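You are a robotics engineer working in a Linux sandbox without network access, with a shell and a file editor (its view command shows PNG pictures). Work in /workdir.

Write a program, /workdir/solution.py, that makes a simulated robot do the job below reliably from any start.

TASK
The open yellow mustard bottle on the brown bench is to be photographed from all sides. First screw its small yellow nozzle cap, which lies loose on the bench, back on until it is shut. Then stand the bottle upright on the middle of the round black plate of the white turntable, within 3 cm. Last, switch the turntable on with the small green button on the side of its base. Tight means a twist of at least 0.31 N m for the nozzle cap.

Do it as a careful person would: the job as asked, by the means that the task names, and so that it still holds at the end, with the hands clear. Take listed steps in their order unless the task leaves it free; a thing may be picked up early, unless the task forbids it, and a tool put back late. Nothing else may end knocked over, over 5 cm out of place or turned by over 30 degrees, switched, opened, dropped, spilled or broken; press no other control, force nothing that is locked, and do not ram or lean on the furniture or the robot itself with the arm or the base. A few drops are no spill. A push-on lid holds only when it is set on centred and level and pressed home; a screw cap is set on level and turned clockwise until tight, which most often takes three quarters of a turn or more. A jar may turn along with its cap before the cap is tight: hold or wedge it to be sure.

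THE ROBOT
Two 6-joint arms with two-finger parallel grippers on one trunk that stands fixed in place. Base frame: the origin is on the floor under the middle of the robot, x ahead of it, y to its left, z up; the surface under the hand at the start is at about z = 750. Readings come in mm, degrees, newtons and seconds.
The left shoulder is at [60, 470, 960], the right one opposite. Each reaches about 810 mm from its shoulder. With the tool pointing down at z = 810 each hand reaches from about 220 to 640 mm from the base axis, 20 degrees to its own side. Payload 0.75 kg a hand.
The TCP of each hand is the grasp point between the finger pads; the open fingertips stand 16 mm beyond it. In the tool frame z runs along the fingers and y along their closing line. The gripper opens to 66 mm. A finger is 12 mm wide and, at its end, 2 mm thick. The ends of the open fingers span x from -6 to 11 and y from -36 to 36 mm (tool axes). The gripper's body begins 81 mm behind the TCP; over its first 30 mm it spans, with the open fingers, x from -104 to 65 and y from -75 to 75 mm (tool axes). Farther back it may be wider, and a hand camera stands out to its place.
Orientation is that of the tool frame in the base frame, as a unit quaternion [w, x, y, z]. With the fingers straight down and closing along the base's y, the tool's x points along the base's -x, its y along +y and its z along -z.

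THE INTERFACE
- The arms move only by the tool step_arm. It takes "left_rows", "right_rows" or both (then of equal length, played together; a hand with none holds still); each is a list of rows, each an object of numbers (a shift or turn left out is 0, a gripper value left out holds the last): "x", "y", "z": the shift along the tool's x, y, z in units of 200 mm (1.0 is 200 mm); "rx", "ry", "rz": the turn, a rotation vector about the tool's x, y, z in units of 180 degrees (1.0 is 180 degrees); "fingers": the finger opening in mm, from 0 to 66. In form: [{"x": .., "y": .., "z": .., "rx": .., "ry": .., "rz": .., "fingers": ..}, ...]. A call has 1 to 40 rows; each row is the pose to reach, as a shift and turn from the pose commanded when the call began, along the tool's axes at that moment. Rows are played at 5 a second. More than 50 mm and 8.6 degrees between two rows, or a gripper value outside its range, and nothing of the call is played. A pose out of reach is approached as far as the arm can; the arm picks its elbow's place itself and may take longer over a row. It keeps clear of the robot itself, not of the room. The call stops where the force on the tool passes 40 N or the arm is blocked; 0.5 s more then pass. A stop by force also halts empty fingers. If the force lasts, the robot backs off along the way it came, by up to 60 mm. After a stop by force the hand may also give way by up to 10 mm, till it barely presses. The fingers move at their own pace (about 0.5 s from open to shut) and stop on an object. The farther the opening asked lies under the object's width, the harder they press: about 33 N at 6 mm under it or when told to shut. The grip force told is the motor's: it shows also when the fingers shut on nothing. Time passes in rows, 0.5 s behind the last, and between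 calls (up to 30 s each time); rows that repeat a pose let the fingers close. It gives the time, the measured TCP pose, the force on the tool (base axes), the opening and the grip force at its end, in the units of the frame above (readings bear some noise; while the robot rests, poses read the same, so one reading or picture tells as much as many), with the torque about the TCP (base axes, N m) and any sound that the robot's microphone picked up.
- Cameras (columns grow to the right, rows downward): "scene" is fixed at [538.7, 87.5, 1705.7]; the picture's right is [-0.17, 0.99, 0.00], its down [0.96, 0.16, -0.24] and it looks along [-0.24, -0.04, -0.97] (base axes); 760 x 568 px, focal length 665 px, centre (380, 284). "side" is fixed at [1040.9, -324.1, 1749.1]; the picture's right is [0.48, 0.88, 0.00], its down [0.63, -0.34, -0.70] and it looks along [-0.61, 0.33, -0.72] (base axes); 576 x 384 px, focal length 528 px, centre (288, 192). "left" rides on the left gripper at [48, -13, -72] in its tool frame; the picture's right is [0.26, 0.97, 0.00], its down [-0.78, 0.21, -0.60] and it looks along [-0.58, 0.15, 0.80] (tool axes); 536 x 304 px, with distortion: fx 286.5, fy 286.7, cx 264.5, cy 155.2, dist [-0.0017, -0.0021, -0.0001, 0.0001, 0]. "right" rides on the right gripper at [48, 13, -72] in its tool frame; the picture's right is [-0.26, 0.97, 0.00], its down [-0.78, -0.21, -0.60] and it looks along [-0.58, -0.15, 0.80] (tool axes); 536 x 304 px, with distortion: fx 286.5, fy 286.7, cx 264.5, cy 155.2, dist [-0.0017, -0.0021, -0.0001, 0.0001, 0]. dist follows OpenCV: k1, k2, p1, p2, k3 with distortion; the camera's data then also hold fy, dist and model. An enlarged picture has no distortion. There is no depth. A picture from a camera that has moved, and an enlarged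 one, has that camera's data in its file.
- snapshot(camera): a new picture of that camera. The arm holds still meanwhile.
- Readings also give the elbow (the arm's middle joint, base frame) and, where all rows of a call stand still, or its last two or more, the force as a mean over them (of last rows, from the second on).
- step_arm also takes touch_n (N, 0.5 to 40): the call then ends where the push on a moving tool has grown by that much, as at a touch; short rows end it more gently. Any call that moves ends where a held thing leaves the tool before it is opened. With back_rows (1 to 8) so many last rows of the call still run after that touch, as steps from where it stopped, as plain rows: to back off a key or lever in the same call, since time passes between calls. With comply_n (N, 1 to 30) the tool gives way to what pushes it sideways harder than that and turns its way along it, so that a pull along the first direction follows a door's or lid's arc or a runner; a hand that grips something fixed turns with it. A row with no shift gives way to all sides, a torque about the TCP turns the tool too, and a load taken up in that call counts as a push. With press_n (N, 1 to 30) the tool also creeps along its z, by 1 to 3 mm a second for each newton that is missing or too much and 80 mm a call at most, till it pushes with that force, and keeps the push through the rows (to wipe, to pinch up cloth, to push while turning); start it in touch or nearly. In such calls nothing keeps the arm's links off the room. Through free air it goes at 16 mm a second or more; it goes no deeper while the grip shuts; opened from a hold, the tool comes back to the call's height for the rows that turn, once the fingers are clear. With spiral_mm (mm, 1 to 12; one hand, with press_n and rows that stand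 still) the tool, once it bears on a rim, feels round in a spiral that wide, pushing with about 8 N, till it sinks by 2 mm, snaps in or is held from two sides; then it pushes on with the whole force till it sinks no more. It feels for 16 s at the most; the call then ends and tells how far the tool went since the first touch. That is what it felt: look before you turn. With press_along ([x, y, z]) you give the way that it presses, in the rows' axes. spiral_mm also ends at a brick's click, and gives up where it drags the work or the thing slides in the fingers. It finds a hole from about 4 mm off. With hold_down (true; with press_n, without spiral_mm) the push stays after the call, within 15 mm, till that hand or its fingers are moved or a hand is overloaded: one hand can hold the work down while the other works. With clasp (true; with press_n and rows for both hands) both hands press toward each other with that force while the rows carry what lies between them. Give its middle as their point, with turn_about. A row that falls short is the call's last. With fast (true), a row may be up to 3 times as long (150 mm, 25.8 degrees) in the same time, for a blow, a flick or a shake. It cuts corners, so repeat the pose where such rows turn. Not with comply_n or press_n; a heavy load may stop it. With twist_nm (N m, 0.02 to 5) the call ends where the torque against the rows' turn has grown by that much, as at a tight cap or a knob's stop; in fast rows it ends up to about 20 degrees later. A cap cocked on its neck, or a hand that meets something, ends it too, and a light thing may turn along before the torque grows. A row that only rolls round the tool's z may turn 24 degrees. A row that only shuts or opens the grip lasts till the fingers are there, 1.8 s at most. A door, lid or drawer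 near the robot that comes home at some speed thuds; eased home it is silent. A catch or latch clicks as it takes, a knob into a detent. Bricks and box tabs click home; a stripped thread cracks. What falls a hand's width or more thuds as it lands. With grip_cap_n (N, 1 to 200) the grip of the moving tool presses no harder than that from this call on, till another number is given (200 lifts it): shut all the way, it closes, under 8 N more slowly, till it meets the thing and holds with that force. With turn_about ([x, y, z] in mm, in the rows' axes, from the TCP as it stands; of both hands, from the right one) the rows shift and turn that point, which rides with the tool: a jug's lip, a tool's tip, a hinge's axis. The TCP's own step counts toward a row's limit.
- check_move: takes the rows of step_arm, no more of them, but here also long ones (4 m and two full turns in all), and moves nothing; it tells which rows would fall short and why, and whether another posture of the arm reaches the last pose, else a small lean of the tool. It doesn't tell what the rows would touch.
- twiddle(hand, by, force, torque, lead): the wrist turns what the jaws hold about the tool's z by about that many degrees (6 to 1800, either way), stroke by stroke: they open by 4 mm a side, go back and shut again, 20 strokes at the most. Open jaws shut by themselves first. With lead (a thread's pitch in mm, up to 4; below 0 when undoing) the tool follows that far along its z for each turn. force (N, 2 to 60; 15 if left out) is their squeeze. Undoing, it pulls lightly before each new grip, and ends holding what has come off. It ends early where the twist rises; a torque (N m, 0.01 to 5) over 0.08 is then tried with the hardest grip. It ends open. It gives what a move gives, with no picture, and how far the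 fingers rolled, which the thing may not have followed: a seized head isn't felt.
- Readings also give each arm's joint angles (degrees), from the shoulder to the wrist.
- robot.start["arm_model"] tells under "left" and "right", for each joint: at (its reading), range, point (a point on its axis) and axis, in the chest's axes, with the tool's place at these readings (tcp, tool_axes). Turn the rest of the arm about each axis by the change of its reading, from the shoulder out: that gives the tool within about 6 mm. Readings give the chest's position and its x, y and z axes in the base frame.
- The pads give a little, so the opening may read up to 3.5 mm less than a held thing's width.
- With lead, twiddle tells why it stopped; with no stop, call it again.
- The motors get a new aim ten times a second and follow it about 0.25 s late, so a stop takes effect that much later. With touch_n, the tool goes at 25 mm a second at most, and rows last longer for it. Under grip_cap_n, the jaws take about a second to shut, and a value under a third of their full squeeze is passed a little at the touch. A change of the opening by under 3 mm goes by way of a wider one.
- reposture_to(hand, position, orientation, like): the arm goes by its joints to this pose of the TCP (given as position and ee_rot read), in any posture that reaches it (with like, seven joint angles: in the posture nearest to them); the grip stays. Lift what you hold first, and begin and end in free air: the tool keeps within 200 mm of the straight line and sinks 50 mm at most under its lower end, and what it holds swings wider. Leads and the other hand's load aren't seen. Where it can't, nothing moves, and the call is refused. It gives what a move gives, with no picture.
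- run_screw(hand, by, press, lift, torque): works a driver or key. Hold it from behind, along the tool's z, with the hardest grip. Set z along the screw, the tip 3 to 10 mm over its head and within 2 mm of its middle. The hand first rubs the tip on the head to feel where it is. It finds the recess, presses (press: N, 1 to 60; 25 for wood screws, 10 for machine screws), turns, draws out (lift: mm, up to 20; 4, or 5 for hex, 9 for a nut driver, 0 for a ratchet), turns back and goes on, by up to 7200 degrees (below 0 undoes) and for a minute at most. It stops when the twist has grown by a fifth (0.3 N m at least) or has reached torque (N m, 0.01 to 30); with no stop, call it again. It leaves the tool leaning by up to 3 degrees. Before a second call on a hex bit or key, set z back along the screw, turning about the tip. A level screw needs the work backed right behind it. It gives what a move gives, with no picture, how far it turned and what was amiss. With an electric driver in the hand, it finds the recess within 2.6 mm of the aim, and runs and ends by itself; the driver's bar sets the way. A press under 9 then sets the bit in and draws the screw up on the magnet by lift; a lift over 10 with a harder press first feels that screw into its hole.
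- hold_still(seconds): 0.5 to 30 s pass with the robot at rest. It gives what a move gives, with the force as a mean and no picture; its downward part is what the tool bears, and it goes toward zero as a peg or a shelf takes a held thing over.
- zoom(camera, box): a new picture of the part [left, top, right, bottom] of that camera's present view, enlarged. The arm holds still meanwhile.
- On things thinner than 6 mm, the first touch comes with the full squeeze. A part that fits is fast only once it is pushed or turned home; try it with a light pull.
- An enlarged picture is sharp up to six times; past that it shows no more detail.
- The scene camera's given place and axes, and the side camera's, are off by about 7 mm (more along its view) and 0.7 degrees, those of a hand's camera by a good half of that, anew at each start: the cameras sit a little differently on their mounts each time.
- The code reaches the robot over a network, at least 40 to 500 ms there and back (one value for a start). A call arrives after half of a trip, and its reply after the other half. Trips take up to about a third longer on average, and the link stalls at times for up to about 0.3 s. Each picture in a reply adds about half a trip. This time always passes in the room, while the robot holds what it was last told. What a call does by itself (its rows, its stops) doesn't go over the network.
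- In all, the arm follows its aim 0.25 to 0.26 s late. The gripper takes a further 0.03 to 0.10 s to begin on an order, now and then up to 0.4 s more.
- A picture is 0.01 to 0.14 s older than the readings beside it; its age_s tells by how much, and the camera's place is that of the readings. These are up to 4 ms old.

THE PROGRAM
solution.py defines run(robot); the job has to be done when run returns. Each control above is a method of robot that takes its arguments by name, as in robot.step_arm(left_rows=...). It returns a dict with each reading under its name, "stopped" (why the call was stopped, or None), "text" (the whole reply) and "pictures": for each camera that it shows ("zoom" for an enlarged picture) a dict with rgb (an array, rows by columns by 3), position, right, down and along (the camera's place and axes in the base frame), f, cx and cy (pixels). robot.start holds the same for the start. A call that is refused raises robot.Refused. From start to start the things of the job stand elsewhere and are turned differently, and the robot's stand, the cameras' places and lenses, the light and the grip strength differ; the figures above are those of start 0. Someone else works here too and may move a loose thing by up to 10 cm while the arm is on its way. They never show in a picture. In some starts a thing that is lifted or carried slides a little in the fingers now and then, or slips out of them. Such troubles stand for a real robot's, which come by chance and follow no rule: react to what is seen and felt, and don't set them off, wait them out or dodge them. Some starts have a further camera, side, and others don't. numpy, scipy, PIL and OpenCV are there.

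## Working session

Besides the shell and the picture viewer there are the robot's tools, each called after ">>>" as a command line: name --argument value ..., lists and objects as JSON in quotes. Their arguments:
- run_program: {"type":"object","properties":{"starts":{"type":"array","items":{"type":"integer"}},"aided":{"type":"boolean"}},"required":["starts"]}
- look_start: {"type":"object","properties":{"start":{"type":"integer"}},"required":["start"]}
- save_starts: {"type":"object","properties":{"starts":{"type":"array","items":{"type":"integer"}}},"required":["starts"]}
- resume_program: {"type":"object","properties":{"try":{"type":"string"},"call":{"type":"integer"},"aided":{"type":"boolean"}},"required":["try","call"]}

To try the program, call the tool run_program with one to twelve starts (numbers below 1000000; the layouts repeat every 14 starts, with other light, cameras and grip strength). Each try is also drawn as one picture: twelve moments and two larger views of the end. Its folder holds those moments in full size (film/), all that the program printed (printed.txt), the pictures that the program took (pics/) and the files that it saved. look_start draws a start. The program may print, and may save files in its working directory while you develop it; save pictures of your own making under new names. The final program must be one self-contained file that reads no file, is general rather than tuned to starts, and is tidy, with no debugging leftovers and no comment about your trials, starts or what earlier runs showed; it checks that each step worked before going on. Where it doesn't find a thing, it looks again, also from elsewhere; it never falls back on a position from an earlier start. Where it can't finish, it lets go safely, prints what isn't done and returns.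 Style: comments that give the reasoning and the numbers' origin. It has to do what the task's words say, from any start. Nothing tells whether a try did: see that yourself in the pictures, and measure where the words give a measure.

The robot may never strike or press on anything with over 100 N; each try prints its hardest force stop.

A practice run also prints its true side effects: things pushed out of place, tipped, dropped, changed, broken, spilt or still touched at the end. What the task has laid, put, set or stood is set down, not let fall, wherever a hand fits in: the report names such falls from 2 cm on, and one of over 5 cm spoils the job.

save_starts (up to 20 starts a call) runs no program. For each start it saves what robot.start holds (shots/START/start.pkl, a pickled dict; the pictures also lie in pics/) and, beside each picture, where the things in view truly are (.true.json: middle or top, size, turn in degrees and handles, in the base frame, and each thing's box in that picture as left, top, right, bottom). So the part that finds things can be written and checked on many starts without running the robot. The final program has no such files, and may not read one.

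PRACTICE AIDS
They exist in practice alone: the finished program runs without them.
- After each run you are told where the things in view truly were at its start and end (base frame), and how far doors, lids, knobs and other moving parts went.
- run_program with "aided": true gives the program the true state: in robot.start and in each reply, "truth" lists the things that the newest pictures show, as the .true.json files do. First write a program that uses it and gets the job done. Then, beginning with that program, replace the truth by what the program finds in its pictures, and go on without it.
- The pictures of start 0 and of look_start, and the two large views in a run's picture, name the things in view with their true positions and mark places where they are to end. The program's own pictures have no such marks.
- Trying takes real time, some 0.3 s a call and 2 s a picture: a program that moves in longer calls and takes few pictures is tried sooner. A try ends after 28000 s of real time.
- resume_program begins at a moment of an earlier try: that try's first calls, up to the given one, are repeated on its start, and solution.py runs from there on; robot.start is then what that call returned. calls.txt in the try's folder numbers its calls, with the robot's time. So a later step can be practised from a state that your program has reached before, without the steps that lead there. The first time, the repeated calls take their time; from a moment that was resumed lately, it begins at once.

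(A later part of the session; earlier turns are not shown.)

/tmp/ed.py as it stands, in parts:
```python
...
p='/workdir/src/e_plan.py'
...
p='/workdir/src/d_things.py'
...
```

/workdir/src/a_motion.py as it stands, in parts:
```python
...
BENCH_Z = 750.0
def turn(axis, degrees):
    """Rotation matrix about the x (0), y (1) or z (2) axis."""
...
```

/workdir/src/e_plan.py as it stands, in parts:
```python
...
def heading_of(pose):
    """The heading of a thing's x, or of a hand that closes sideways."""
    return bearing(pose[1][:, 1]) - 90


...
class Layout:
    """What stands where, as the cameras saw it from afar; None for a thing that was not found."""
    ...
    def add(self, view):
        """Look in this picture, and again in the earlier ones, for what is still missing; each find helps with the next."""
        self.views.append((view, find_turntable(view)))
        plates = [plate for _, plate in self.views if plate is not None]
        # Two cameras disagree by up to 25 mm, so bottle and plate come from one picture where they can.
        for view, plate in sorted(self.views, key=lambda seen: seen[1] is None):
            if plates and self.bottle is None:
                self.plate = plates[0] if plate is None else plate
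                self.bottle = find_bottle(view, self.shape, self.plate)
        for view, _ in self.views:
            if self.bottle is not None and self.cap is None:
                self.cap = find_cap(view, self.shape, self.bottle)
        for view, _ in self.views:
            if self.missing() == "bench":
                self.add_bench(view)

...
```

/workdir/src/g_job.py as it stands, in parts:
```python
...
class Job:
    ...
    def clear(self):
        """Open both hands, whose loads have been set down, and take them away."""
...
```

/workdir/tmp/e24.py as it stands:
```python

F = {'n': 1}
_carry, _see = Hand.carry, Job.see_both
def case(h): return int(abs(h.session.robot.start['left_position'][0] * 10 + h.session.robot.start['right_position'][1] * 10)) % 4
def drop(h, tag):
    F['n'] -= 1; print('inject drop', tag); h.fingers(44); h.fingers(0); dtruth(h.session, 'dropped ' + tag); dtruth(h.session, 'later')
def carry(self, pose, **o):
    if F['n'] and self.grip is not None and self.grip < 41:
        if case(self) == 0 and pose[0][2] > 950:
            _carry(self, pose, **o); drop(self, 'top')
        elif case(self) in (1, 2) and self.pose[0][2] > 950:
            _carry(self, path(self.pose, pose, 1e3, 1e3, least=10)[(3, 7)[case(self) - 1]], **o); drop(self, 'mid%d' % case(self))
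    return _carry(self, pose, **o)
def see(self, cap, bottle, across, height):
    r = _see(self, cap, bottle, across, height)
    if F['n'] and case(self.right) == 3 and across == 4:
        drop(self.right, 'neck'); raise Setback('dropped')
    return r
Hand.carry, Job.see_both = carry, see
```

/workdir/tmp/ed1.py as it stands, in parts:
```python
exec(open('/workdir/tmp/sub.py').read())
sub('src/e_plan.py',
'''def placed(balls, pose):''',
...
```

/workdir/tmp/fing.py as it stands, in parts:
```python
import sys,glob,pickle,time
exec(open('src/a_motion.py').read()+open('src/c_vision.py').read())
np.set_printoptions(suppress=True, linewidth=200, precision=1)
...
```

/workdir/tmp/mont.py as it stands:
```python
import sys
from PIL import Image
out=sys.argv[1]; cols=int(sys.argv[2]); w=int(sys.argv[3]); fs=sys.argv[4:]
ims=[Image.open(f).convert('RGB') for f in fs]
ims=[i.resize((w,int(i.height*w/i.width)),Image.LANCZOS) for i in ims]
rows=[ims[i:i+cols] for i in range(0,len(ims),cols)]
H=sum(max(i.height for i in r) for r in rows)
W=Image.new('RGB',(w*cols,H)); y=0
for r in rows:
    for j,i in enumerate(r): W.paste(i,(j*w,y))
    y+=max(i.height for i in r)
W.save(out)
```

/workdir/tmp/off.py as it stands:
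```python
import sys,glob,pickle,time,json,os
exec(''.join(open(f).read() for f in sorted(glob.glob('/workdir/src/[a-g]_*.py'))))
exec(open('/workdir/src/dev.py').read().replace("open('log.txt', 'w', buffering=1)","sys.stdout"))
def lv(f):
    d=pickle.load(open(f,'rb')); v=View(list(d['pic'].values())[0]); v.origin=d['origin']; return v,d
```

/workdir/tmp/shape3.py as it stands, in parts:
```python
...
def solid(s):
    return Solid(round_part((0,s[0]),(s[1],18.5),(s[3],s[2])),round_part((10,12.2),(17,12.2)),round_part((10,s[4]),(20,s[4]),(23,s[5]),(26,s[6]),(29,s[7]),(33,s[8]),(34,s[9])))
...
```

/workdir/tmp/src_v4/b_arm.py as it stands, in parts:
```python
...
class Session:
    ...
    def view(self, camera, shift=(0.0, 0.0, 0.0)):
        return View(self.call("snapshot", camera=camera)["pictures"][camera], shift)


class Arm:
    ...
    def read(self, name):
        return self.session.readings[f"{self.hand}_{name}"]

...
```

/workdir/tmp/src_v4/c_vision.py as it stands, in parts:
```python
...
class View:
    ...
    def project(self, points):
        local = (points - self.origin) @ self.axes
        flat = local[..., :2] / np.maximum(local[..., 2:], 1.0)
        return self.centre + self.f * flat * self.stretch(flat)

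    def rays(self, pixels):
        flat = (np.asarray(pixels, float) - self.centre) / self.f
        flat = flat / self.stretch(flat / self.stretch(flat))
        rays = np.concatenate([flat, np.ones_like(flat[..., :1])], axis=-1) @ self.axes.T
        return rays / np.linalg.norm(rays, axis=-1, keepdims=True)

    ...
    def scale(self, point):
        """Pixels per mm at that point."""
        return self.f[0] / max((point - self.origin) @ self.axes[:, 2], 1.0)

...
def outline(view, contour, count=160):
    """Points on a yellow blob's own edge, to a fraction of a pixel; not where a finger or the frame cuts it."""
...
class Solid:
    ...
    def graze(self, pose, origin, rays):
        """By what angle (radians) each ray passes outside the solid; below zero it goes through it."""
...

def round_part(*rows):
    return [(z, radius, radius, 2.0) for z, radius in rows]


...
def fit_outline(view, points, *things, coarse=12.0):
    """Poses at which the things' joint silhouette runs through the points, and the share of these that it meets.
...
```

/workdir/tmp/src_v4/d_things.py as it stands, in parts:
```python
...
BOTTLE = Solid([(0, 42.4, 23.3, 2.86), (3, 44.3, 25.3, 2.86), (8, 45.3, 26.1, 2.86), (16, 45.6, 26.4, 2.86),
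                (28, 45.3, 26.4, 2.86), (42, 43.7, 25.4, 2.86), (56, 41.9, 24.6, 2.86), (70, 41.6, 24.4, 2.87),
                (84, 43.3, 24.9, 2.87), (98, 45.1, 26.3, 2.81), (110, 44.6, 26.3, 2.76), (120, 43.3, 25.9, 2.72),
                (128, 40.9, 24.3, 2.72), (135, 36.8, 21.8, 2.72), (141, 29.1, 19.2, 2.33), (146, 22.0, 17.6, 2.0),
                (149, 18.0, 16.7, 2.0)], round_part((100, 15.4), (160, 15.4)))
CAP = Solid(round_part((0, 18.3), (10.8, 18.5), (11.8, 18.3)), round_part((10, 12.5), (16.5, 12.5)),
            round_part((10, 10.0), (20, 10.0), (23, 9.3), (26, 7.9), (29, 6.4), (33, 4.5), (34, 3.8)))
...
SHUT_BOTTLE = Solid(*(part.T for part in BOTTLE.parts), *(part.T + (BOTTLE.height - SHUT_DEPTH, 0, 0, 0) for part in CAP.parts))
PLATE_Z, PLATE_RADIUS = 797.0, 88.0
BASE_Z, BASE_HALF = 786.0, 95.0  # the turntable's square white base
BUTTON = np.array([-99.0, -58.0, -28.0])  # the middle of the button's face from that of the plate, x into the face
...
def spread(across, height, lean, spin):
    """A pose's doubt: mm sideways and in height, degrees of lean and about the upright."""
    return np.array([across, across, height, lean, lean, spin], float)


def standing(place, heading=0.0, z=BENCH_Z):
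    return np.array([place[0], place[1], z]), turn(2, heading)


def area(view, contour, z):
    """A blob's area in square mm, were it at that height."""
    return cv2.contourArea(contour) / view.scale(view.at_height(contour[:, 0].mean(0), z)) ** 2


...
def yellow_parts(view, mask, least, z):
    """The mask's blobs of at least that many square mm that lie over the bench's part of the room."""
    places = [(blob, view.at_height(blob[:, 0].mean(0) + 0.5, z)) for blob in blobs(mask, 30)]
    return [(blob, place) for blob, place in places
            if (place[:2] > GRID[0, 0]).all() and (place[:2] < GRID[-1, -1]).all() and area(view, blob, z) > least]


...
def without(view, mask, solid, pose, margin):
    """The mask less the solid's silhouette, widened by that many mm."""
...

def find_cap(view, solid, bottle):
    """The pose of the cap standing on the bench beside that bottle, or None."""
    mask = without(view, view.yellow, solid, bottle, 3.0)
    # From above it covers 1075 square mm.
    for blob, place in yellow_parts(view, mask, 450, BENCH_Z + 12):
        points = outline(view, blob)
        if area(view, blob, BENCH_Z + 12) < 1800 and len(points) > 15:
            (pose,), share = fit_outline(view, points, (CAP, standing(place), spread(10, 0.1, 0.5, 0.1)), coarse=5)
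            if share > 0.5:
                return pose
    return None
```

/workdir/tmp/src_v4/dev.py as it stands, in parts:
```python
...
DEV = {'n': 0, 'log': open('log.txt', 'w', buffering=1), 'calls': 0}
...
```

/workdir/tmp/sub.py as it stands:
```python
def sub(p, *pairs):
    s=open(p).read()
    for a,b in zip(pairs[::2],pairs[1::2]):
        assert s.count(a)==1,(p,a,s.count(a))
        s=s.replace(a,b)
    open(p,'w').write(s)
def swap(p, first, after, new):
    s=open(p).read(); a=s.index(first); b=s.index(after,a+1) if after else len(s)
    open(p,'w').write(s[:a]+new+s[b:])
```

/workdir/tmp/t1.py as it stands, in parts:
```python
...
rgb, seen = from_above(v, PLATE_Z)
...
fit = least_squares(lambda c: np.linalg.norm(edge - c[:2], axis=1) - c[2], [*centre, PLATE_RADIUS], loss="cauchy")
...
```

>>> run_program --starts '[142,139,136,137,141,143,145,147]' --aided true

```text
start 142: the program ran to its end; ended at 197 s after 143 calls; force stops 0; side effects: none; picture: runs/045_start142/film.png
truly, at the start (base frame, mm): mustard bottle middle [510.0, -114.0, 830.0], turned 180.0 degrees; photo turntable top [470.0, 150.0, 797.0], turned 0.0 degrees; turntable button middle [373.0, 92.0, 769.0], slid to -0.0 (shut 0.0, open 2.0); turntable plate middle [470.0, 150.0, 793.0], turned to -0.0 degrees (shut 0.0, open 90.0); photo turntable middle [470.0, 150.0, 768.0], turned -90.0 degrees; nozzle cap middle [400.0, -100.0, 767.0], turned 180.0 degrees; battery pack middle [576.0, 150.0, 769.0], turned -90.0 degrees; soup can middle [620.0, -200.0, 801.0], turned 180.0 degrees
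truly, at the end (base frame, mm): mustard bottle middle [294.0, -25.0, 830.0], turned -102.0 degrees; photo turntable top [470.0, 150.0, 797.0], turned 0.0 degrees; turntable button middle [373.0, 92.0, 769.0], slid to -0.0 (shut 0.0, open 2.0)
truly, parts that move: turntable button slides from 0 (shut) to 2 (open) mm: -0 at the start, -0 to -0 on the way, -0 at the end; turntable plate turns from 0 (shut) to 90 (open) degrees: -0 at the start, -0 to -0 on the way, -0 at the end
inject drop mid1
Setback: the right hand's load has slipped.
Setback: there is no place where both hands get at the bottle.
Setback: there is no place where both hands get at the bottle.
Setback: there is no place where both hands get at the bottle.
Setback: there is no place where both hands get at the bottle.
Setback: there is no place where both hands get at the bottle.
Setback: there is no place where both hands get at the bottle.
Setback: there is no place where both hands get at the bottle.
Setback: there is no place where both hands get at the bottle.
Setback: there is no place where both hands get at the bottle.
Setback: there is no place where both hands get at the bottle.
Setback: there is no place where both hands get at the bottle.
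Setback: there is no place where both hands get at the bottle.
Setback: there is no place where both hands get at the bottle.
Setback: there is no place where both hands get at the bottle.
Setback: there is no place where both hands get at the bottle.
Setback: there is no place where both hands get at the bottle.
Setback: there is no place where both hands get at the bottle.
Setback: there is no place where both hands get at the bottle.
Not done: the cap is not screwed tight.
Not done: the bottle is not on the plate's middle.
Not done: the turntable is not switched on.

start 139: the program ran to its end; ended at 430 s after 321 calls; force stops 0; side effects: none; picture: runs/045_start139/film.png
truly, at the start (base frame, mm): mustard bottle middle [377.0, 12.0, 830.0], turned 180.0 degrees; photo turntable top [570.0, 150.0, 797.0], turned 0.0 degrees; turntable button middle [473.0, 92.0, 769.0], slid to -0.0 (shut 0.0, open 2.0); nozzle cap middle [351.0, -180.0, 767.0], turned 180.0 degrees; turntable plate middle [570.0, 150.0, 793.0], turned to -0.0 degrees (shut 0.0, open 90.0); photo turntable middle [570.0, 150.0, 768.0], turned -90.0 degrees
truly, at the end (base frame, mm): mustard bottle middle [567.0, 144.0, 877.0], turned -135.0 degrees; photo turntable top [570.0, 150.0, 797.0], turned -70.0 degrees; turntable button middle [473.0, 92.0, 769.0], slid to -0.0 (shut 0.0, open 2.0)
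truly, parts that move: turntable button slides from 0 (shut) to 2 (open) mm: -0 at the start, -0 to 1 on the way, -0 at the end; turntable plate turns from 0 (shut) to 90 (open) degrees: -0 at the start, -0 to 180.8 on the way, 180.8 at the end
inject drop top
Setback: the right hand's load has slipped.

start 136: the program ran to its end; ended at 264 s after 207 calls; force stops 0; side effects: mustard bottle/cap on the floor; picture: runs/045_start136/film.png
truly, at the start (base frame, mm): mustard bottle middle [316.0, -46.0, 830.0], turned 180.0 degrees; photo turntable top [520.0, 200.0, 797.0], turned 0.0 degrees; turntable button middle [423.0, 142.0, 769.0], slid to -0.0 (shut 0.0, open 2.0); nozzle cap middle [319.0, -130.0, 767.0], turned -180.0 degrees; turntable plate middle [520.0, 200.0, 793.0], turned to -0.0 degrees (shut 0.0, open 90.0); photo turntable middle [520.0, 200.0, 768.0], turned -90.0 degrees; soup can middle [539.0, -230.0, 801.0], turned 180.0 degrees; battery pack middle [626.0, 200.0, 769.0], turned -90.0 degrees
truly, at the end (base frame, mm): mustard bottle middle [304.0, -1.0, 830.0], turned -92.0 degrees; photo turntable top [520.0, 200.0, 797.0], turned 0.0 degrees; turntable button middle [423.0, 142.0, 769.0], slid to -0.0 (shut 0.0, open 2.0)
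truly, parts that move: turntable button slides from 0 (shut) to 2 (open) mm: -0 at the start, -0 to -0 on the way, -0 at the end; turntable plate turns from 0 (shut) to 90 (open) degrees: -0 at the start, -0 to -0 on the way, -0 at the end
inject drop mid2
Setback: the right hand's load has slipped.
Setback: no camera finds the upright cap.
Setback: the right fingers did not close on the cap.
Setback: no camera finds the upright cap.
Not done: the cap is not screwed tight.
Not done: the bottle is not on the plate's middle.
Not done: the turntable is not switched on.

start 137: the program ran to its end; ended at 640 s after 439 calls; force stops 0; side effects: none; picture: runs/045_start137/film.png
truly, at the start (base frame, mm): mustard bottle middle [484.0, -122.0, 830.0], turned 180.0 degrees; photo turntable top [470.0, 100.0, 797.0], turned 0.0 degrees; turntable button middle [373.0, 42.0, 769.0], slid to -0.0 (shut 0.0, open 2.0); turntable plate middle [470.0, 100.0, 793.0], turned to -0.0 degrees (shut 0.0, open 90.0); photo turntable middle [470.0, 100.0, 768.0], turned -90.0 degrees; nozzle cap middle [341.0, -230.0, 767.0], turned 180.0 degrees; soup can middle [561.0, -330.0, 801.0], turned 180.0 degrees; battery pack middle [576.0, 100.0, 769.0], turned -90.0 degrees
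truly, at the end (base frame, mm): mustard bottle middle [480.0, 100.0, 877.0], turned -90.0 degrees; photo turntable top [470.0, 100.0, 797.0], turned -44.0 degrees; turntable button middle [373.0, 42.0, 769.0], slid to -0.0 (shut 0.0, open 2.0)
truly, parts that move: turntable button slides from 0 (shut) to 2 (open) mm: -0 at the start, -0 to 1.2 on the way, -0 at the end; turntable plate turns from 0 (shut) to 90 (open) degrees: -0 at the start, -0 to 190 on the way, 190 at the end
inject drop neck
Setback: dropped.
Setback: no camera finds the upright cap.
Setback: the right camera does not find the cap over the bottle.

start 141: the program ran to its end; ended at 429 s after 326 calls; force stops 0; side effects: none; picture: runs/045_start141/film.png
truly, at the start (base frame, mm): mustard bottle middle [444.0, -171.0, 830.0], turned 180.0 degrees; photo turntable top [470.0, 100.0, 797.0], turned 0.0 degrees; turntable button middle [373.0, 42.0, 769.0], slid to -0.0 (shut 0.0, open 2.0); turntable plate middle [470.0, 100.0, 793.0], turned to -0.0 degrees (shut 0.0, open 90.0); photo turntable middle [470.0, 100.0, 768.0], turned -90.0 degrees; battery pack middle [576.0, 100.0, 769.0], turned -90.0 degrees; nozzle cap middle [299.0, -230.0, 767.0], turned 180.0 degrees; soup can middle [519.0, -330.0, 801.0], turned 180.0 degrees
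truly, at the end (base frame, mm): mustard bottle middle [469.0, 85.0, 877.0], turned -144.0 degrees; photo turntable top [470.0, 100.0, 797.0], turned -66.0 degrees; turntable button middle [373.0, 42.0, 769.0], slid to -0.0 (shut 0.0, open 2.0); soup can middle [519.0, -330.0, 801.0], turned 180.0 degrees
truly, parts that move: turntable button slides from 0 (shut) to 2 (open) mm: -0 at the start, -0 to 1.1 on the way, -0 at the end; turntable plate turns from 0 (shut) to 90 (open) degrees: -0 at the start, -0 to 178.8 on the way, 178.8 at the end
inject drop top
Setback: the right hand's load has slipped.

start 143: the program ran to its end; ended at 551 s after 361 calls; force stops 0; side effects: none; picture: runs/045_start143/film.png
truly, at the start (base frame, mm): mustard bottle middle [420.0, 56.0, 830.0], turned 180.0 degrees; photo turntable top [420.0, 200.0, 797.0], turned 0.0 degrees; turntable plate middle [420.0, 200.0, 793.0], turned to -0.0 degrees (shut 0.0, open 90.0); photo turntable middle [420.0, 200.0, 768.0], turned -90.0 degrees; battery pack middle [526.0, 200.0, 769.0], turned -90.0 degrees; nozzle cap middle [350.0, -188.0, 767.0], turned -180.0 degrees; soup can middle [570.0, -288.0, 801.0], turned 180.0 degrees
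truly, at the end (base frame, mm): mustard bottle middle [427.0, 196.0, 877.0], turned 91.0 degrees; photo turntable top [420.0, 200.0, 797.0], turned -36.0 degrees; turntable button middle [323.0, 142.0, 769.0], slid to -0.0 (shut 0.0, open 2.0); nozzle cap middle [427.0, 196.0, 966.0], turned 25.0 degrees
truly, parts that move: turntable plate turns from 0 (shut) to 90 (open) degrees: -0 at the start, -3 to 185 on the way, 185 at the end; turntable button slides from 0 (shut) to 2 (open) mm: -0 at the start, -0 to 1.5 on the way, -0 at the end
inject drop mid1
Setback: the right hand's load has slipped.

start 145: the program ran to its end; ended at 226 s after 159 calls; force stops 0; side effects: none; picture: runs/045_start145/film.png
truly, at the start (base frame, mm): mustard bottle middle [370.0, 26.0, 830.0], turned 180.0 degrees; photo turntable top [520.0, 200.0, 797.0], turned 0.0 degrees; turntable button middle [423.0, 142.0, 769.0], slid to -0.0 (shut 0.0, open 2.0); turntable plate middle [520.0, 200.0, 793.0], turned to -0.0 degrees (shut 0.0, open 90.0); photo turntable middle [520.0, 200.0, 768.0], turned -90.0 degrees; nozzle cap middle [308.0, -130.0, 767.0], turned 180.0 degrees; battery pack middle [626.0, 200.0, 769.0], turned -90.0 degrees; soup can middle [528.0, -230.0, 801.0], turned 180.0 degrees
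truly, at the end (base frame, mm): mustard bottle middle [325.0, -7.0, 830.0], turned 91.0 degrees; photo turntable top [520.0, 200.0, 797.0], turned 0.0 degrees; turntable button middle [423.0, 142.0, 769.0], slid to -0.0 (shut 0.0, open 2.0)
truly, parts that move: turntable button slides from 0 (shut) to 2 (open) mm: -0 at the start, -0 to -0 on the way, -0 at the end; turntable plate turns from 0 (shut) to 90 (open) degrees: -0 at the start, -0 to -0 on the way, -0 at the end
inject drop mid1
Setback: the right hand's load has slipped.
Setback: the right camera does not find the cap.
Setback: there is no place where both hands get at the bottle.
Setback: there is no place where both hands get at the bottle.
Setback: there is no place where both hands get at the bottle.
Setback: there is no place where both hands get at the bottle.
Setback: there is no place where both hands get at the bottle.
Setback: there is no place where both hands get at the bottle.
Setback: there is no place where both hands get at the bottle.
Setback: there is no place where both hands get at the bottle.
Setback: there is no place where both hands get at the bottle.
Setback: there is no place where both hands get at the bottle.
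Setback: there is no place where both hands get at the bottle.
Setback: there is no place where both hands get at the bottle.
Setback: there is no place where both hands get at the bottle.
Setback: there is no place where both hands get at the bottle.
Setback: there is no place where both hands get at the bottle.
Setback: there is no place where both hands get at the bottle.
Setback: there is no place where both hands get at the bottle.
Not done: the cap is not screwed tight.
Not done: the bottle is not on the plate's middle.
Not done: the turntable is not switched on.

start 147: the program ran to its end; ended at 1222 s after 857 calls; force stops 0; side effects: mustard bottle/cap was dropped, not set down; picture: runs/045_start147/film.png
truly, at the start (base frame, mm): mustard bottle middle [391.0, -55.0, 830.0], turned 180.0 degrees; photo turntable top [470.0, 150.0, 797.0], turned 0.0 degrees; turntable button middle [373.0, 92.0, 769.0], slid to -0.0 (shut 0.0, open 2.0); nozzle cap middle [287.0, -180.0, 767.0], turned -180.0 degrees; turntable plate middle [470.0, 150.0, 793.0], turned to -0.0 degrees (shut 0.0, open 90.0); photo turntable middle [470.0, 150.0, 768.0], turned -90.0 degrees; soup can middle [507.0, -280.0, 801.0], turned 180.0 degrees; battery pack middle [576.0, 150.0, 769.0], turned -90.0 degrees
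truly, at the end (base frame, mm): mustard bottle middle [289.0, -2.0, 830.0], turned -93.0 degrees; photo turntable top [470.0, 150.0, 797.0], turned 0.0 degrees; turntable button middle [373.0, 92.0, 769.0], slid to -0.0 (shut 0.0, open 2.0); turntable plate middle [470.0, 150.0, 793.0], turned to -0.0 degrees (shut 0.0, open 90.0); photo turntable middle [470.0, 150.0, 768.0], turned -90.0 degrees; battery pack middle [576.0, 150.0, 769.0], turned -90.0 degrees; nozzle cap middle [287.0, -176.0, 763.0], turned -179.0 degrees; soup can middle [507.0, -280.0, 801.0], turned 180.0 degrees
truly, parts that move: turntable button slides from 0 (shut) to 2 (open) mm: -0 at the start, -0 to -0 on the way, -0 at the end; turntable plate turns from 0 (shut) to 90 (open) degrees: -0 at the start, -0 to -0 on the way, -0 at the end
Setback: the bottle slides in the fingers.
inject drop mid2
Setback: the right hand's load has slipped.
Setback: the cap is not where it was seen before.
Setback: the right camera does not find the cap.
Setback: the right camera does not find the cap.
Setback: the cap is not where it was seen before.
Setback: the right camera does not find the cap.
Setback: the right camera does not find the cap.
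Setback: the right camera does not find the cap.
Setback: the cap does not go over the neck.
Setback: the right arm was stopped: stopped in row 8 (right hand): the held thing left the tool; the commanded pose is now the measured one.
Setback: the right camera does not find the cap.
Setback: the right camera does not find the cap.
Setback: the right camera does not find the cap.
Setback: the right camera does not find the cap.
Setback: the right camera does not find the cap.
Not done: the cap is not screwed tight.
Not done: the bottle is not on the plate's middle.
Not done: the turntable is not switched on.
```

```bash
cd /workdir; for s in 142 139 136 137 141 143 145 147; do echo == $s; grep -E "T (dropped|later)" runs/045_start$s/log.txt | cut -c1-170; n=$(grep -n "T later" runs/045_start$s/log.txt | cut -d: -f1); tail -n +$n runs/045_start$s/log.txt | grep -E "survey|margin|better|move " | head -4 | cut -c1-170; done
```

```text
== 142
[113]    T dropped mid1 noz [360.0, -68.0, 767.0] y-143.0 t0 | mus [294.0, -24.0, 830.0] y-102.0 t0 [ 66. -44. -63.]
[114]    T later noz [360.0, -68.0, 767.0] y-143.0 t0 | mus [294.0, -24.0, 830.0] y-102.0 t0 [ 66. -44. -63.]
[126] survey (array([289., -10., 750.]), 78) (array([355., -51., 750.]), 0) (array([463., 166., 797.]), 0) 0
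[126] capping margin -23.0
[126] better -9.0
[127] survey (array([289., -10., 750.]), 78) (array([355., -51., 750.]), 0) (array([463., 166., 797.]), 0) 0
== 139
[90]    T dropped top noz [523.0, -200.0, 767.0] y-177.0 t0 | mus [369.0, -29.0, 830.0] y-87.0 t0 [ 154. -171.  -63.]
[91]    T later noz [523.0, -200.0, 767.0] y-177.0 t0 | mus [369.0, -29.0, 830.0] y-87.0 t0 [ 154. -171.  -63.]
[103] survey (array([365., -46., 750.]), -266) (array([ 518., -219.,  750.]), 0) (array([566., 132., 797.]), 0) 49
[103] capping margin 10.0
[103] better 11.0
[235] survey (array([370., -48., 750.]), -266) None (array([566., 132., 797.]), 0) 48
== 136
[98]    T dropped mid2 mus [303.0, 2.0, 830.0] y-91.0 t0 
[101]    T later mus [303.0, 2.0, 830.0] y-91.0 t0 
[115] survey (array([313.,   1., 750.]), 89) None (array([531., 199., 797.]), 0) 0
[116] survey (array([313.,   1., 750.]), 89) None (array([531., 199., 797.]), 0) 0
[119] survey (array([313.,   1., 750.]), 89) None (array([531., 199., 797.]), 0) 0
[122] survey (array([313.,   1., 750.]), 89) None (array([531., 199., 797.]), 0) 0
== 137
[110]    T dropped neck noz [325.0, -51.0, 925.0] y170.0 t15 | mus [319.0, -55.0, 830.0] y-77.0 t0 [ 6.  4. 95.]
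[111]    T later noz [325.0, -51.0, 925.0] y170.0 t15 | mus [319.0, -55.0, 830.0] y-77.0 t0 [ 6.  4. 95.]
[123] survey (array([321., -45., 750.]), -258) None (array([471., 111., 797.]), 0) 0
[124] survey (array([321., -45., 750.]), -258) None (array([471., 111., 797.]), 0) 0
[127] survey (array([321., -45., 750.]), -258) None (array([471., 111., 797.]), 0) 0
[130] survey (array([321., -45., 750.]), -258) None (array([471., 111., 797.]), 0) 0
== 141
[94]    T dropped top noz [295.0, -230.0, 767.0] y-179.0 t0 | mus [289.0, -7.0, 830.0] y-95.0 t0 [   6. -223.  -63.]
[95]    T later noz [295.0, -230.0, 767.0] y-179.0 t0 | mus [289.0, -7.0, 830.0] y-95.0 t0 [   6. -223.  -63.]
[107] survey (array([298., -11., 750.]), 85) (array([ 300., -236.,  750.]), 0) (array([480.,  95., 797.]), 0) 0
[107] capping margin 35.0
[246] survey (array([305., -11., 750.]), 85) None (array([480.,  95., 797.]), 0) 0
[246] plate margin 38.0
== 143
[93]    T dropped mid1 noz [338.0, -135.0, 767.0] y158.0 t0 | mus [320.0, -57.0, 830.0] y102.0 t0 [ 18. -78. -63.]
[94]    T later noz [338.0, -135.0, 767.0] y158.0 t0 | mus [320.0, -57.0, 830.0] y102.0 t0 [ 18. -78. -63.]
[106] survey (array([322., -54., 750.]), -259) (array([ 339., -131.,  750.]), 0) (array([423., 201., 797.]), 0) 38
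[106] capping margin -10.0
[106] better 22.0
[106] move left 70 -79 80 30 [310.   0. 750.] -77
== 145
[95]    T dropped mid1 noz [316.0, -89.0, 763.0] y-93.0 t123 | mus [323.0, -4.0, 830.0] y91.0 t0 [ -7. -85. -67.]
[96]    T later noz [316.0, -89.0, 763.0] y-93.0 t123 | mus [323.0, -4.0, 830.0] y91.0 t0 [ -7. -85. -67.]
[108] survey (array([330.,  -7., 750.]), -269) (array([321., -86., 750.]), 0) (array([526., 196., 797.]), 0) 0
[108] capping margin -8.0
[108] better -5.0
[143] survey (array([331., -10., 750.]), -269) (array([321., -86., 750.]), 0) (array([526., 196., 797.]), 0) 0
== 147
[133]    T dropped mid2 noz [377.0, -177.0, 763.0] y110.0 t123 | mus [327.0, -12.0, 830.0] y-74.0 t0 [  50. -165.  -67.]
[134]    T later noz [380.0, -177.0, 763.0] y125.0 t123 | mus [327.0, -12.0, 830.0] y-74.0 t0 [  53. -165.  -67.]
[146] survey (array([332., -18., 750.]), -73) (array([ 388., -176.,  750.]), 0) (array([475., 141., 797.]), 0) 0
[146] capping margin 27.0
[181] survey (array([334., -21., 750.]), -254) (array([ 388., -176.,  750.]), 0) (array([475., 141., 797.]), 0) 0
[181] capping margin 1.0
```

```bash
cd /workdir && cat > tmp/ed2.py <<'EOF'
exec(open('/workdir/tmp/sub.py').read())
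sub('src/d_things.py',
'''PLATE_Z, PLATE_RADIUS = 797.0, 88.0
''','''FALLEN_CAP = Toppled(CAP, 123.0, 21.8, 37.0)  # on its skirt's edge and its nozzle's tip, as follows from the shape
PLATE_Z, PLATE_RADIUS = 797.0, 88.0
''')
swap('src/d_things.py','def find_cap(',None,'''def find_cap(view, solid, bottle):
    """The shape and pose of the cap, standing or fallen over on the bench beside that bottle, or two Nones."""
    mask = without(view, view.yellow, solid, bottle, 3.0)
    # From above it covers 1075 square mm.
    for blob, place in yellow_parts(view, mask, 450, BENCH_Z + 12):
        points = outline(view, blob)
        if area(view, blob, BENCH_Z + 12) < 1800 and len(points) > 15:
            (pose,), share = fit_outline(view, points, (CAP, standing(place), spread(10, 0.1, 0.5, 0.1)), coarse=5)
            fits = [fit_outline(view, points, (FALLEN_CAP, standing(place, heading), spread(10, 0.1, 0.5, 30)), coarse=5)
                    for heading in range(0, 360, 60)]
            (fallen,), fallen_share = max(fits, key=lambda fit: fit[1])
            dlog("cap shares", round(share, 2), round(fallen_share, 2), round(heading_of(fallen)))  # DEV
            if fallen_share > max(share + 0.1, 0.7):
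                return FALLEN_CAP, fallen
            if share > 0.5:
                return CAP, pose
    return None, None
''')
sub('src/c_vision.py','''def round_part(''','''class Toppled(Solid):
    """A solid tipped over toward x by that angle, so that its foot is that high and its top that high."""

    def __init__(self, solid, degrees, foot, top):
        self.solid, self.axes, self.foot = solid, turn(1, degrees), np.array([-5.0, 0.0, foot])
        self.height, self.radius = top, solid.height

    def distance(self, points):
        return self.solid.distance((points - self.foot) @ self.axes)


def round_part(''')
sub('src/e_plan.py','self.cap = find_cap(view','self.cap_shape, self.cap = find_cap(view')
EOF
python3 tmp/ed2.py && cat > tmp/t11.py <<'EOF'
exec(open('/workdir/tmp/off.py').read())
import re
R=[]
def dlog(*a): R.append(a[1:])
def one(f):
    v,D=lv(f); R.clear(); L=Layout(BOTTLE,[]); L.add(v); return list(D['pic'])[0], R[:1]
for f in ('runs/045_start145/f108.pkl','runs/045_start145/f143.pkl','runs/045_start147/f146.pkl','runs/045_start147/f181.pkl'): print('FALLEN',f,*one(f))
out=[]
for d in sorted(glob.glob('runs/04[024]_*')):
    for l in [l for l in open(d+'/log.txt') if '] survey' in l and l.count('array')==3][:2]:
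        n=int(l[1:].split(']')[0]); c,r=one(f'{d}/f{n:03d}.pkl')
        if r: out.append((r[0][1]-r[0][0],d[5:],n,c,r[0]))
out.sort(reverse=True); print(len(out)); [print(o) for o in out[:8]]; print(np.median([o[4][:2] for o in out],axis=0))
EOF
timeout 570 python3 tmp/t11.py
```

```text
FALLEN runs/045_start145/f108.pkl scene [(0.84, 1.0, -75)]
FALLEN runs/045_start145/f143.pkl scene [(0.8, 1.0, -76)]
FALLEN runs/045_start147/f146.pkl scene [(0.9, 1.0, -101)]
FALLEN runs/045_start147/f181.pkl scene [(0.92, 1.0, -101)]
72
(0.0, '044_start139', 46, 'scene', (1.0, 1.0, -178))
(0.0, '044_start139', 5, 'scene', (1.0, 1.0, -118))
(0.0, '042_start125', 44, 'scene', (1.0, 1.0, -178))
(0.0, '042_start125', 7, 'scene', (1.0, 1.0, -180))
(0.0, '040_start122', 42, 'scene', (1.0, 1.0, -119))
(0.0, '040_start122', 5, 'scene', (0.84, 0.84, -124))
(0.0, '040_start119', 61, 'scene', (1.0, 1.0, 0))
(0.0, '040_start119', 6, 'scene', (1.0, 1.0, 0))
[1.  0.9]
```

```bash
cd /workdir && cat > tmp/t11.py <<'EOF'
exec(open('/workdir/tmp/off.py').read())
import re
def dlog(*a): pass
def one(f):
    v,D=lv(f); L=Layout(BOTTLE,[]); L.add(v)
    if L.cap is None: return None
    mask = without(v, v.yellow, BOTTLE, L.bottle, 3.0)
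    for blob, place in yellow_parts(v, mask, 450, BENCH_Z + 12):
        if np.linalg.norm((place-L.cap[0])[:2])<20:
            points = outline(v, blob); r=[]
            for S,hs in ((CAP,[0]),(FALLEN_CAP,range(0,360,60))):
                fs=[]
                for h in hs:
                    (p,),sh=fit_outline(v, points, (S, standing(place, h), spread(10, 0.1, 0.5, 30 if S is not CAP else .1)), coarse=5)
                    m=v.f[0]*S.graze(p,v.origin,v.rays(points))/v.scale(p[0]); fs.append((round(float(np.std(m.clip(-3,3))),2),round(float(np.mean(abs(m).clip(0,3))),2),round(float(m.mean()),1),round(heading_of(p))))
                r.append(min(fs))
            return r
for f in ('runs/045_start145/f108.pkl','runs/045_start145/f143.pkl','runs/045_start147/f146.pkl','runs/045_start147/f181.pkl'): print('FALLEN',f,one(f))
out=[]
for d in sorted(glob.glob('runs/04[024]_*')):
    for l in [l for l in open(d+'/log.txt') if '] survey' in l and l.count('array')==3][:2]:
        n=int(l[1:].split(']')[0]); r=one(f'{d}/f{n:03d}.pkl')
        if r: out.append((round(r[0][0]/r[1][0],2),d[5:],n,r))
out.sort(reverse=True); print(len(out)); [print(o) for o in out[:8]]; print(np.median([o[0] for o in out],axis=0))
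from PIL import Image
ims=[]
for f,xy in (('runs/045_start145/f108.pkl',(321,-86)),('runs/045_start147/f146.pkl',(388,-176))):
    v,D=lv(f); c=v.project(np.array([*xy,765.])).astype(int); ims.append(cv2.resize(v.rgb[c[1]-25:c[1]+25,c[0]-25:c[0]+25].clip(0,255).astype(np.uint8),(304,304),interpolation=cv2.INTER_CUBIC))
for l in [l for l in open('runs/045_start147/log.txt') if 'fit cap' in l][5:12]: print(l.strip())
Image.fromarray(np.hstack(ims)).save('tmp/fallen.png')
EOF
timeout 570 python3 tmp/t11.py; grep "T later" runs/045_start14[57]/log.txt | cut -c1-120; grep "fit cap" runs/045_start145/log.txt | tail -2
```

```text
FALLEN runs/045_start145/f108.pkl [(1.43, 1.16, 0.1, 0), (0.4, 0.29, -0.0, -75)]
FALLEN runs/045_start145/f143.pkl [(1.43, 1.17, 0.2, 0), (0.4, 0.31, 0.0, -76)]
FALLEN runs/045_start147/f146.pkl [(1.17, 1.0, 0.4, 0), (0.32, 0.34, 0.3, -101)]
FALLEN runs/045_start147/f181.pkl [(1.17, 1.0, 0.4, 0), (0.31, 0.32, 0.2, -101)]
72
(1.39, '040_start122', 42, [(0.5, 0.5, -0.3, 0), (0.36, 0.4, -0.4, -119)])
(1.17, '040_start122', 5, [(1.11, 0.58, -0.9, 0), (0.95, 1.35, -1.8, -124)])
(0.92, '044_start139', 46, [(0.35, 0.36, -0.2, 0), (0.38, 0.36, -0.3, -122)])
(0.9, '042_start125', 7, [(0.35, 0.3, -0.1, 0), (0.39, 0.31, -0.1, -180)])
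(0.86, '044_start139', 5, [(0.36, 0.37, -0.2, 0), (0.42, 0.38, -0.2, -118)])
(0.85, '042_start125', 44, [(0.34, 0.29, -0.1, 0), (0.4, 0.32, -0.1, -178)])
(0.65, '042_start126', 33, [(0.47, 0.57, -0.6, 0), (0.72, 0.62, -0.5, -123)])
(0.65, '042_start126', 5, [(0.47, 0.59, -0.6, 0), (0.72, 0.62, -0.5, -124)])
0.255
[122]     fit cap [1.0, 1.0] [ 284.3 -174.3  749.1] up [-2.2  0.2] hd 16
[125]     fit cap [1.0, 1.0] [ 284.  -174.6  750. ] up [-2.2  0.3] hd 16
[127]     fit cap [0.98, 0.98] [ 284.6 -173.2  790.6] up [-2.3  0.6] hd 16
[129]     fit cap [1.0, 1.0] [ 285.  -176.1  977.9] up [-2.2  0.5] hd 16
[173]     fit cap [0.86, 0.4] [324.5 -63.8 781.5] up [-0.2  0.1] hd 17
[246]     fit cap []
[281]     fit cap []
runs/045_start145/log.txt:[96]    T later noz [316.0, -89.0, 763.0] y-93.0 t123 | mus [323.0, -4.0, 830.0] y91.0 t0 [ -7
runs/045_start147/log.txt:[134]    T later noz [380.0, -177.0, 763.0] y125.0 t123 | mus [327.0, -12.0, 830.0] y-74.0 t0 
[91]     fit cap [0.64, 0.51] [ 309.9 -125.9  979. ] up [-1.2 -4.7] hd -234
[135]     fit cap []
```

```bash
cd /workdir && grep -B1 "cap in-hand" runs/045_*/log.txt | grep -v '^--' | sed 's/runs.045_//; s/log.txt//' | cut -c1-110 | paste - - | awk '{$1=$1};1' | cut -c1-190; grep -E "fit cap|SETBACK|closed|survey" runs/045_start147/log.txt | sed -n 12,60p | cut -c1-130
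```

```text
start136/-[90] fit cap [1.0, 1.0] [ 317.9 -137.2 790.4] up [2.8 0.6] hd 50 start136/:[90] cap in-hand (array([0.3, 0.2, 0.2]), 0)
start136/-[92] fit cap [1.0, 1.0] [ 320. -136.8 977.5] up [ 1.8 -0.2] hd 49 start136/:[92] cap in-hand (array([0.1, 0. , 0.4]), 0)
start137/-[101] fit cap [1.0, 1.0] [ 339.3 -226.5 790.9] up [-0.4 -1.7] hd 13 start137/:[101] cap in-hand (array([ 0.3, -0. , 0.2]), 0)
start137/-[103] fit cap [1.0, 1.0] [ 339.8 -226.7 975.7] up [-0.9 -1.7] hd 12 start137/:[103] cap in-hand (array([0.5, 0. , 0.1]), 0)
start139/-[86] fit cap [0.99, 0.99] [ 347.8 -181.5 791.1] up [ 1.4 -0.5] hd 4 start139/:[86] cap in-hand (array([-0.1, -0.1, 0.8]), 1)
start139/-[145] fit cap [1.0, 1.0] [ 519.1 -202. 788.5] up [ 0.1 -2.8] hd -21 start139/:[145] cap in-hand (array([ 0.1, -0.3, -0. ]), 1)
start139/-[147] fit cap [1.0, 1.0] [ 521.3 -200.6 983.9] up [-0.4 -2.7] hd -21 start139/:[147] cap in-hand (array([-0.1, -0.2, 0.3]), 1)
start141/-[90] fit cap [1.0, 1.0] [ 297.2 -228.4 789.6] up [-0.4 1.1] hd -240 start141/:[90] cap in-hand (array([-0.2, 0.3, 0. ]), 1)
start141/-[145] fit cap [1.0, 1.0] [ 294.7 -232.7 788.4] up [-1.1 1.1] hd -30 start141/:[145] cap in-hand (array([0.3, 0. , 0.2]), 0)
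start141/-[147] fit cap [1.0, 1.0] [ 294.1 -233.4 979.4] up [-1.4 0.6] hd -30 start141/:[147] cap in-hand (array([-0. , -0. , 0.3]), 0)
start142/-[107] fit cap [1.0, 1.0] [ 402.9 -107.5 788.9] up [ 5.2 -0.6] hd 68 start142/:[107] cap in-hand (array([0.1, 0.1, 0.3]), 0)
start142/-[109] fit cap [1.0, 1.0] [ 403.7 -108.4 982.9] up [ 4.3 -0.7] hd 67 start142/:[109] cap in-hand (array([0.1, 0.2, 0.4]), 0)
start143/-[87] fit cap [1.0, 1.0] [ 347.5 -194.3 792.6] up [ 3.4 -0.6] hd 61 start143/:[87] cap in-hand (array([-0.1, 0. , 0. ]), 0)
start143/-[89] fit cap [1.0, 1.0] [ 350.1 -191.9 973.6] up [ 2.9 -1.2] hd 61 start143/:[89] cap in-hand (array([-0.1, 0.1, 0.3]), 0)
start143/-[185] fit cap [1.0, 1.0] [ 335.4 -144.8 788.8] up [2.9 0.8] hd -221 start143/:[185] cap in-hand (array([-0.3, -0.3, 0. ]), 0)
start143/-[187] fit cap [0.78, 0.79] [ 338. -142.6 974.4] up [4. 6.2] hd -221 start143/:[187] cap in-hand (array([-0.2, -0.9, 1. ]), 6)
start145/-[89] fit cap [1.0, 1.0] [ 306.2 -126.1 789.4] up [ 0.4 -2. ] hd -234 start145/:[89] cap in-hand (array([0.3, 0.3, 0.4]), 0)
start145/-[91] fit cap [0.64, 0.51] [ 309.9 -125.9 979. ] up [-1.2 -4.7] hd -234 start145/:[91] cap in-hand (array([ 1.4, -0.3, 2.3]), 3)
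start147/-[127] fit cap [0.98, 0.98] [ 284.6 -173.2 790.6] up [-2.3 0.6] hd 16 start147/:[127] cap in-hand (array([ 0.2, -0.3, -0.7]), 0)
start147/-[129] fit cap [1.0, 1.0] [ 285. -176.1 977.9] up [-2.2 0.5] hd 16 start147/:[129] cap in-hand (array([-0. , -0. , -0.6]), 0)
start147/-[469] fit cap [0.88, 0.85] [ 384.4 -168.5 799.8] up [2.5 6.7] hd -109 start147/:[469] cap in-hand (array([ 0.1, -0.5, -0.1]), 4)
start147/-[471] fit cap [0.99, 0.82] [ 387. -169.9 983. ] up [4.9 8. ] hd -110 start147/:[471] cap in-hand (array([-0.4, -0.8, 0.4]), 6)
start147/-[588] fit cap [0.62, 0.71] [ 389. -170.9 805.5] up [6.9 6.3] hd -110 start147/:[588] cap in-hand (array([-0.3, 1. , 2.4]), 7)
start147/-[590] fit cap [0.62, 0.71] [ 387.8 -172.3 983.3] up [4.6 7.9] hd -110 start147/:[590] cap in-hand (array([-0.1, 0.3, 2.2]), 7)
[120]     fit cap [1.0, 1.0] [ 284.2 -174.3  749.3] up [-2.1  0.2] hd 16
[122]     fit cap [1.0, 1.0] [ 284.3 -174.3  749.1] up [-2.2  0.2] hd 16
[124]    T closed 36.1 noz [287.0, -180.0, 767.0] y-180.0 t0 | mus [327.0, -12.0, 830.0] y-74.0 t0 [ -40. -168.  -63.]
[125]     fit cap [1.0, 1.0] [ 284.  -174.6  750. ] up [-2.2  0.3] hd 16
[127]     fit cap [0.98, 0.98] [ 284.6 -173.2  790.6] up [-2.3  0.6] hd 16
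[129]     fit cap [1.0, 1.0] [ 285.  -176.1  977.9] up [-2.2  0.5] hd 16
[136] SETBACK the right hand's load has slipped
[146] survey (array([332., -18., 750.]), -73) (array([ 388., -176.,  750.]), 0) (array([475., 141., 797.]), 0) 0
[168]    T closed 50.6 noz [381.0, -177.0, 763.0] y127.0 t123 | mus [327.0, -12.0, 830.0] y-74.0 t0 [  54. -165.  -67.]
[173]     fit cap [0.86, 0.4] [324.5 -63.8 781.5] up [-0.2  0.1] hd 17
[173] SETBACK the cap is not where it was seen before
[181] survey (array([334., -21., 750.]), -254) (array([ 388., -176.,  750.]), 0) (array([475., 141., 797.]), 0) 0
[194]    T closed 53.9 noz [381.0, -177.0, 763.0] y127.0 t123 | mus [327.0, -16.0, 830.0] y-74.0 t1 [  54. -161.  -67.]
[219] survey (array([293., -68., 750.]), 83) (array([ 388., -176.,  750.]), 0) (array([475., 141., 797.]), 0) 0
[241]    T closed 50.7 noz [381.0, -177.0, 763.0] y127.0 t123 | mus [286.0, -62.0, 830.0] y-97.0 t0 [  95. -115.  -67.]
[246]     fit cap []
[246] SETBACK the right camera does not find the cap
[254] survey (array([293., -71., 750.]), 82) (array([ 388., -176.,  750.]), 0) (array([475., 141., 797.]), 0) 0
[276]    T closed 50.4 noz [381.0, -177.0, 763.0] y127.0 t123 | mus [286.0, -65.0, 830.0] y-98.0 t0 [  95. -112.  -67.]
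[281]     fit cap []
[281] SETBACK the right camera does not find the cap
[289] survey (array([293., -73., 750.]), 82) (array([ 388., -176.,  750.]), 0) (array([475., 141., 797.]), 0) 0
[311]    T closed 49.8 noz [381.0, -177.0, 763.0] y127.0 t123 | mus [286.0, -67.0, 830.0] y-98.0 t1 [  95. -110.  -67.]
[316]     fit cap [0.84] [ 288.9 -115.7  773. ] up [-0.1 -0.1] hd 42
[316] SETBACK the cap is not where it was seen before
[324] survey (array([292., -74., 750.]), 81) (array([ 388., -176.,  750.]), 0) (array([475., 141., 797.]), 0) 0
[346]    T closed 50.6 noz [381.0, -177.0, 763.0] y127.0 t123 | mus [286.0, -68.0, 830.0] y-98.0 t0 [  95. -109.  -67.]
[351]     fit cap [0.93] [ 289.4 -116.3  772.2] up [ 0.1 -0. ] hd 41
[353]     fit cap []
[353] SETBACK the right camera does not find the cap
[361] survey (array([293., -76., 750.]), 81) (array([ 388., -176.,  750.]), 0) (array([475., 141., 797.]), 0) 0
[383]    T closed 49.9 noz [381.0, -177.0, 763.0] y127.0 t123 | mus [286.0, -70.0, 830.0] y-99.0 t1 [  95. -107.  -67.]
[388]     fit cap []
[388] SETBACK the right camera does not find the cap
[396] survey (array([292., -77., 750.]), 81) (array([ 388., -176.,  750.]), 0) (array([475., 141., 797.]), 0) 0
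[418]    T closed 50.4 noz [381.0, -177.0, 763.0] y127.0 t123 | mus [286.0, -71.0, 830.0] y-99.0 t0 [  95. -106.  -67.]
[423]     fit cap []
[423] SETBACK the right camera does not find the cap
[431] survey (array([293., -78., 750.]), 80) (array([ 388., -176.,  750.]), 0) (array([475., 141., 797.]), 0) 0
[453]    T closed 50.4 noz [381.0, -177.0, 763.0] y127.0 t123 | mus [286.0, -72.0, 830.0] y-99.0 t0 [  95. -105.  -67.]
[458]     fit cap [0.92, 0.93] [ 395.6 -167.4  763.4] up [-0.3  0.7] hd -110
[460]     fit cap [0.91, 0.91] [ 390.  -165.7  763.1] up [0.5 2.1] hd -109
[462]     fit cap [1.0, 1.0] [ 385.5 -166.2  761.5] up [0.8 2.3] hd -110
[464]     fit cap [0.91, 0.91] [ 383.4 -165.9  760.5] up [0.9 3. ] hd -110
[466]    T closed 37.2 noz [384.0, -181.0, 763.0] y114.0 t123 | mus [286.0, -74.0, 830.0] y-99.0 t0 [  98. -107.  -67.]
[467]     fit cap [0.89, 0.82] [ 385.6 -168.7  761.5] up [0.9 3.2] hd -110
[469]     fit cap [0.88, 0.85] [ 384.4 -168.5  799.8] up [2.5 6.7] hd -109
[471]     fit cap [0.99, 0.82] [ 387.  -169.9  983. ] up [4.9 8. ] hd -110
[538] SETBACK the cap does not go over the neck
```

```bash
cd /workdir && python3 tmp/mont.py tmp/m.png 3 420 runs/045_start145/f091.png runs/045_start145/f135.png runs/045_start147/f173.png runs/045_start147/f246.png runs/045_start147/f281.png tmp/fallen.png
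```

```text
(no output)
```

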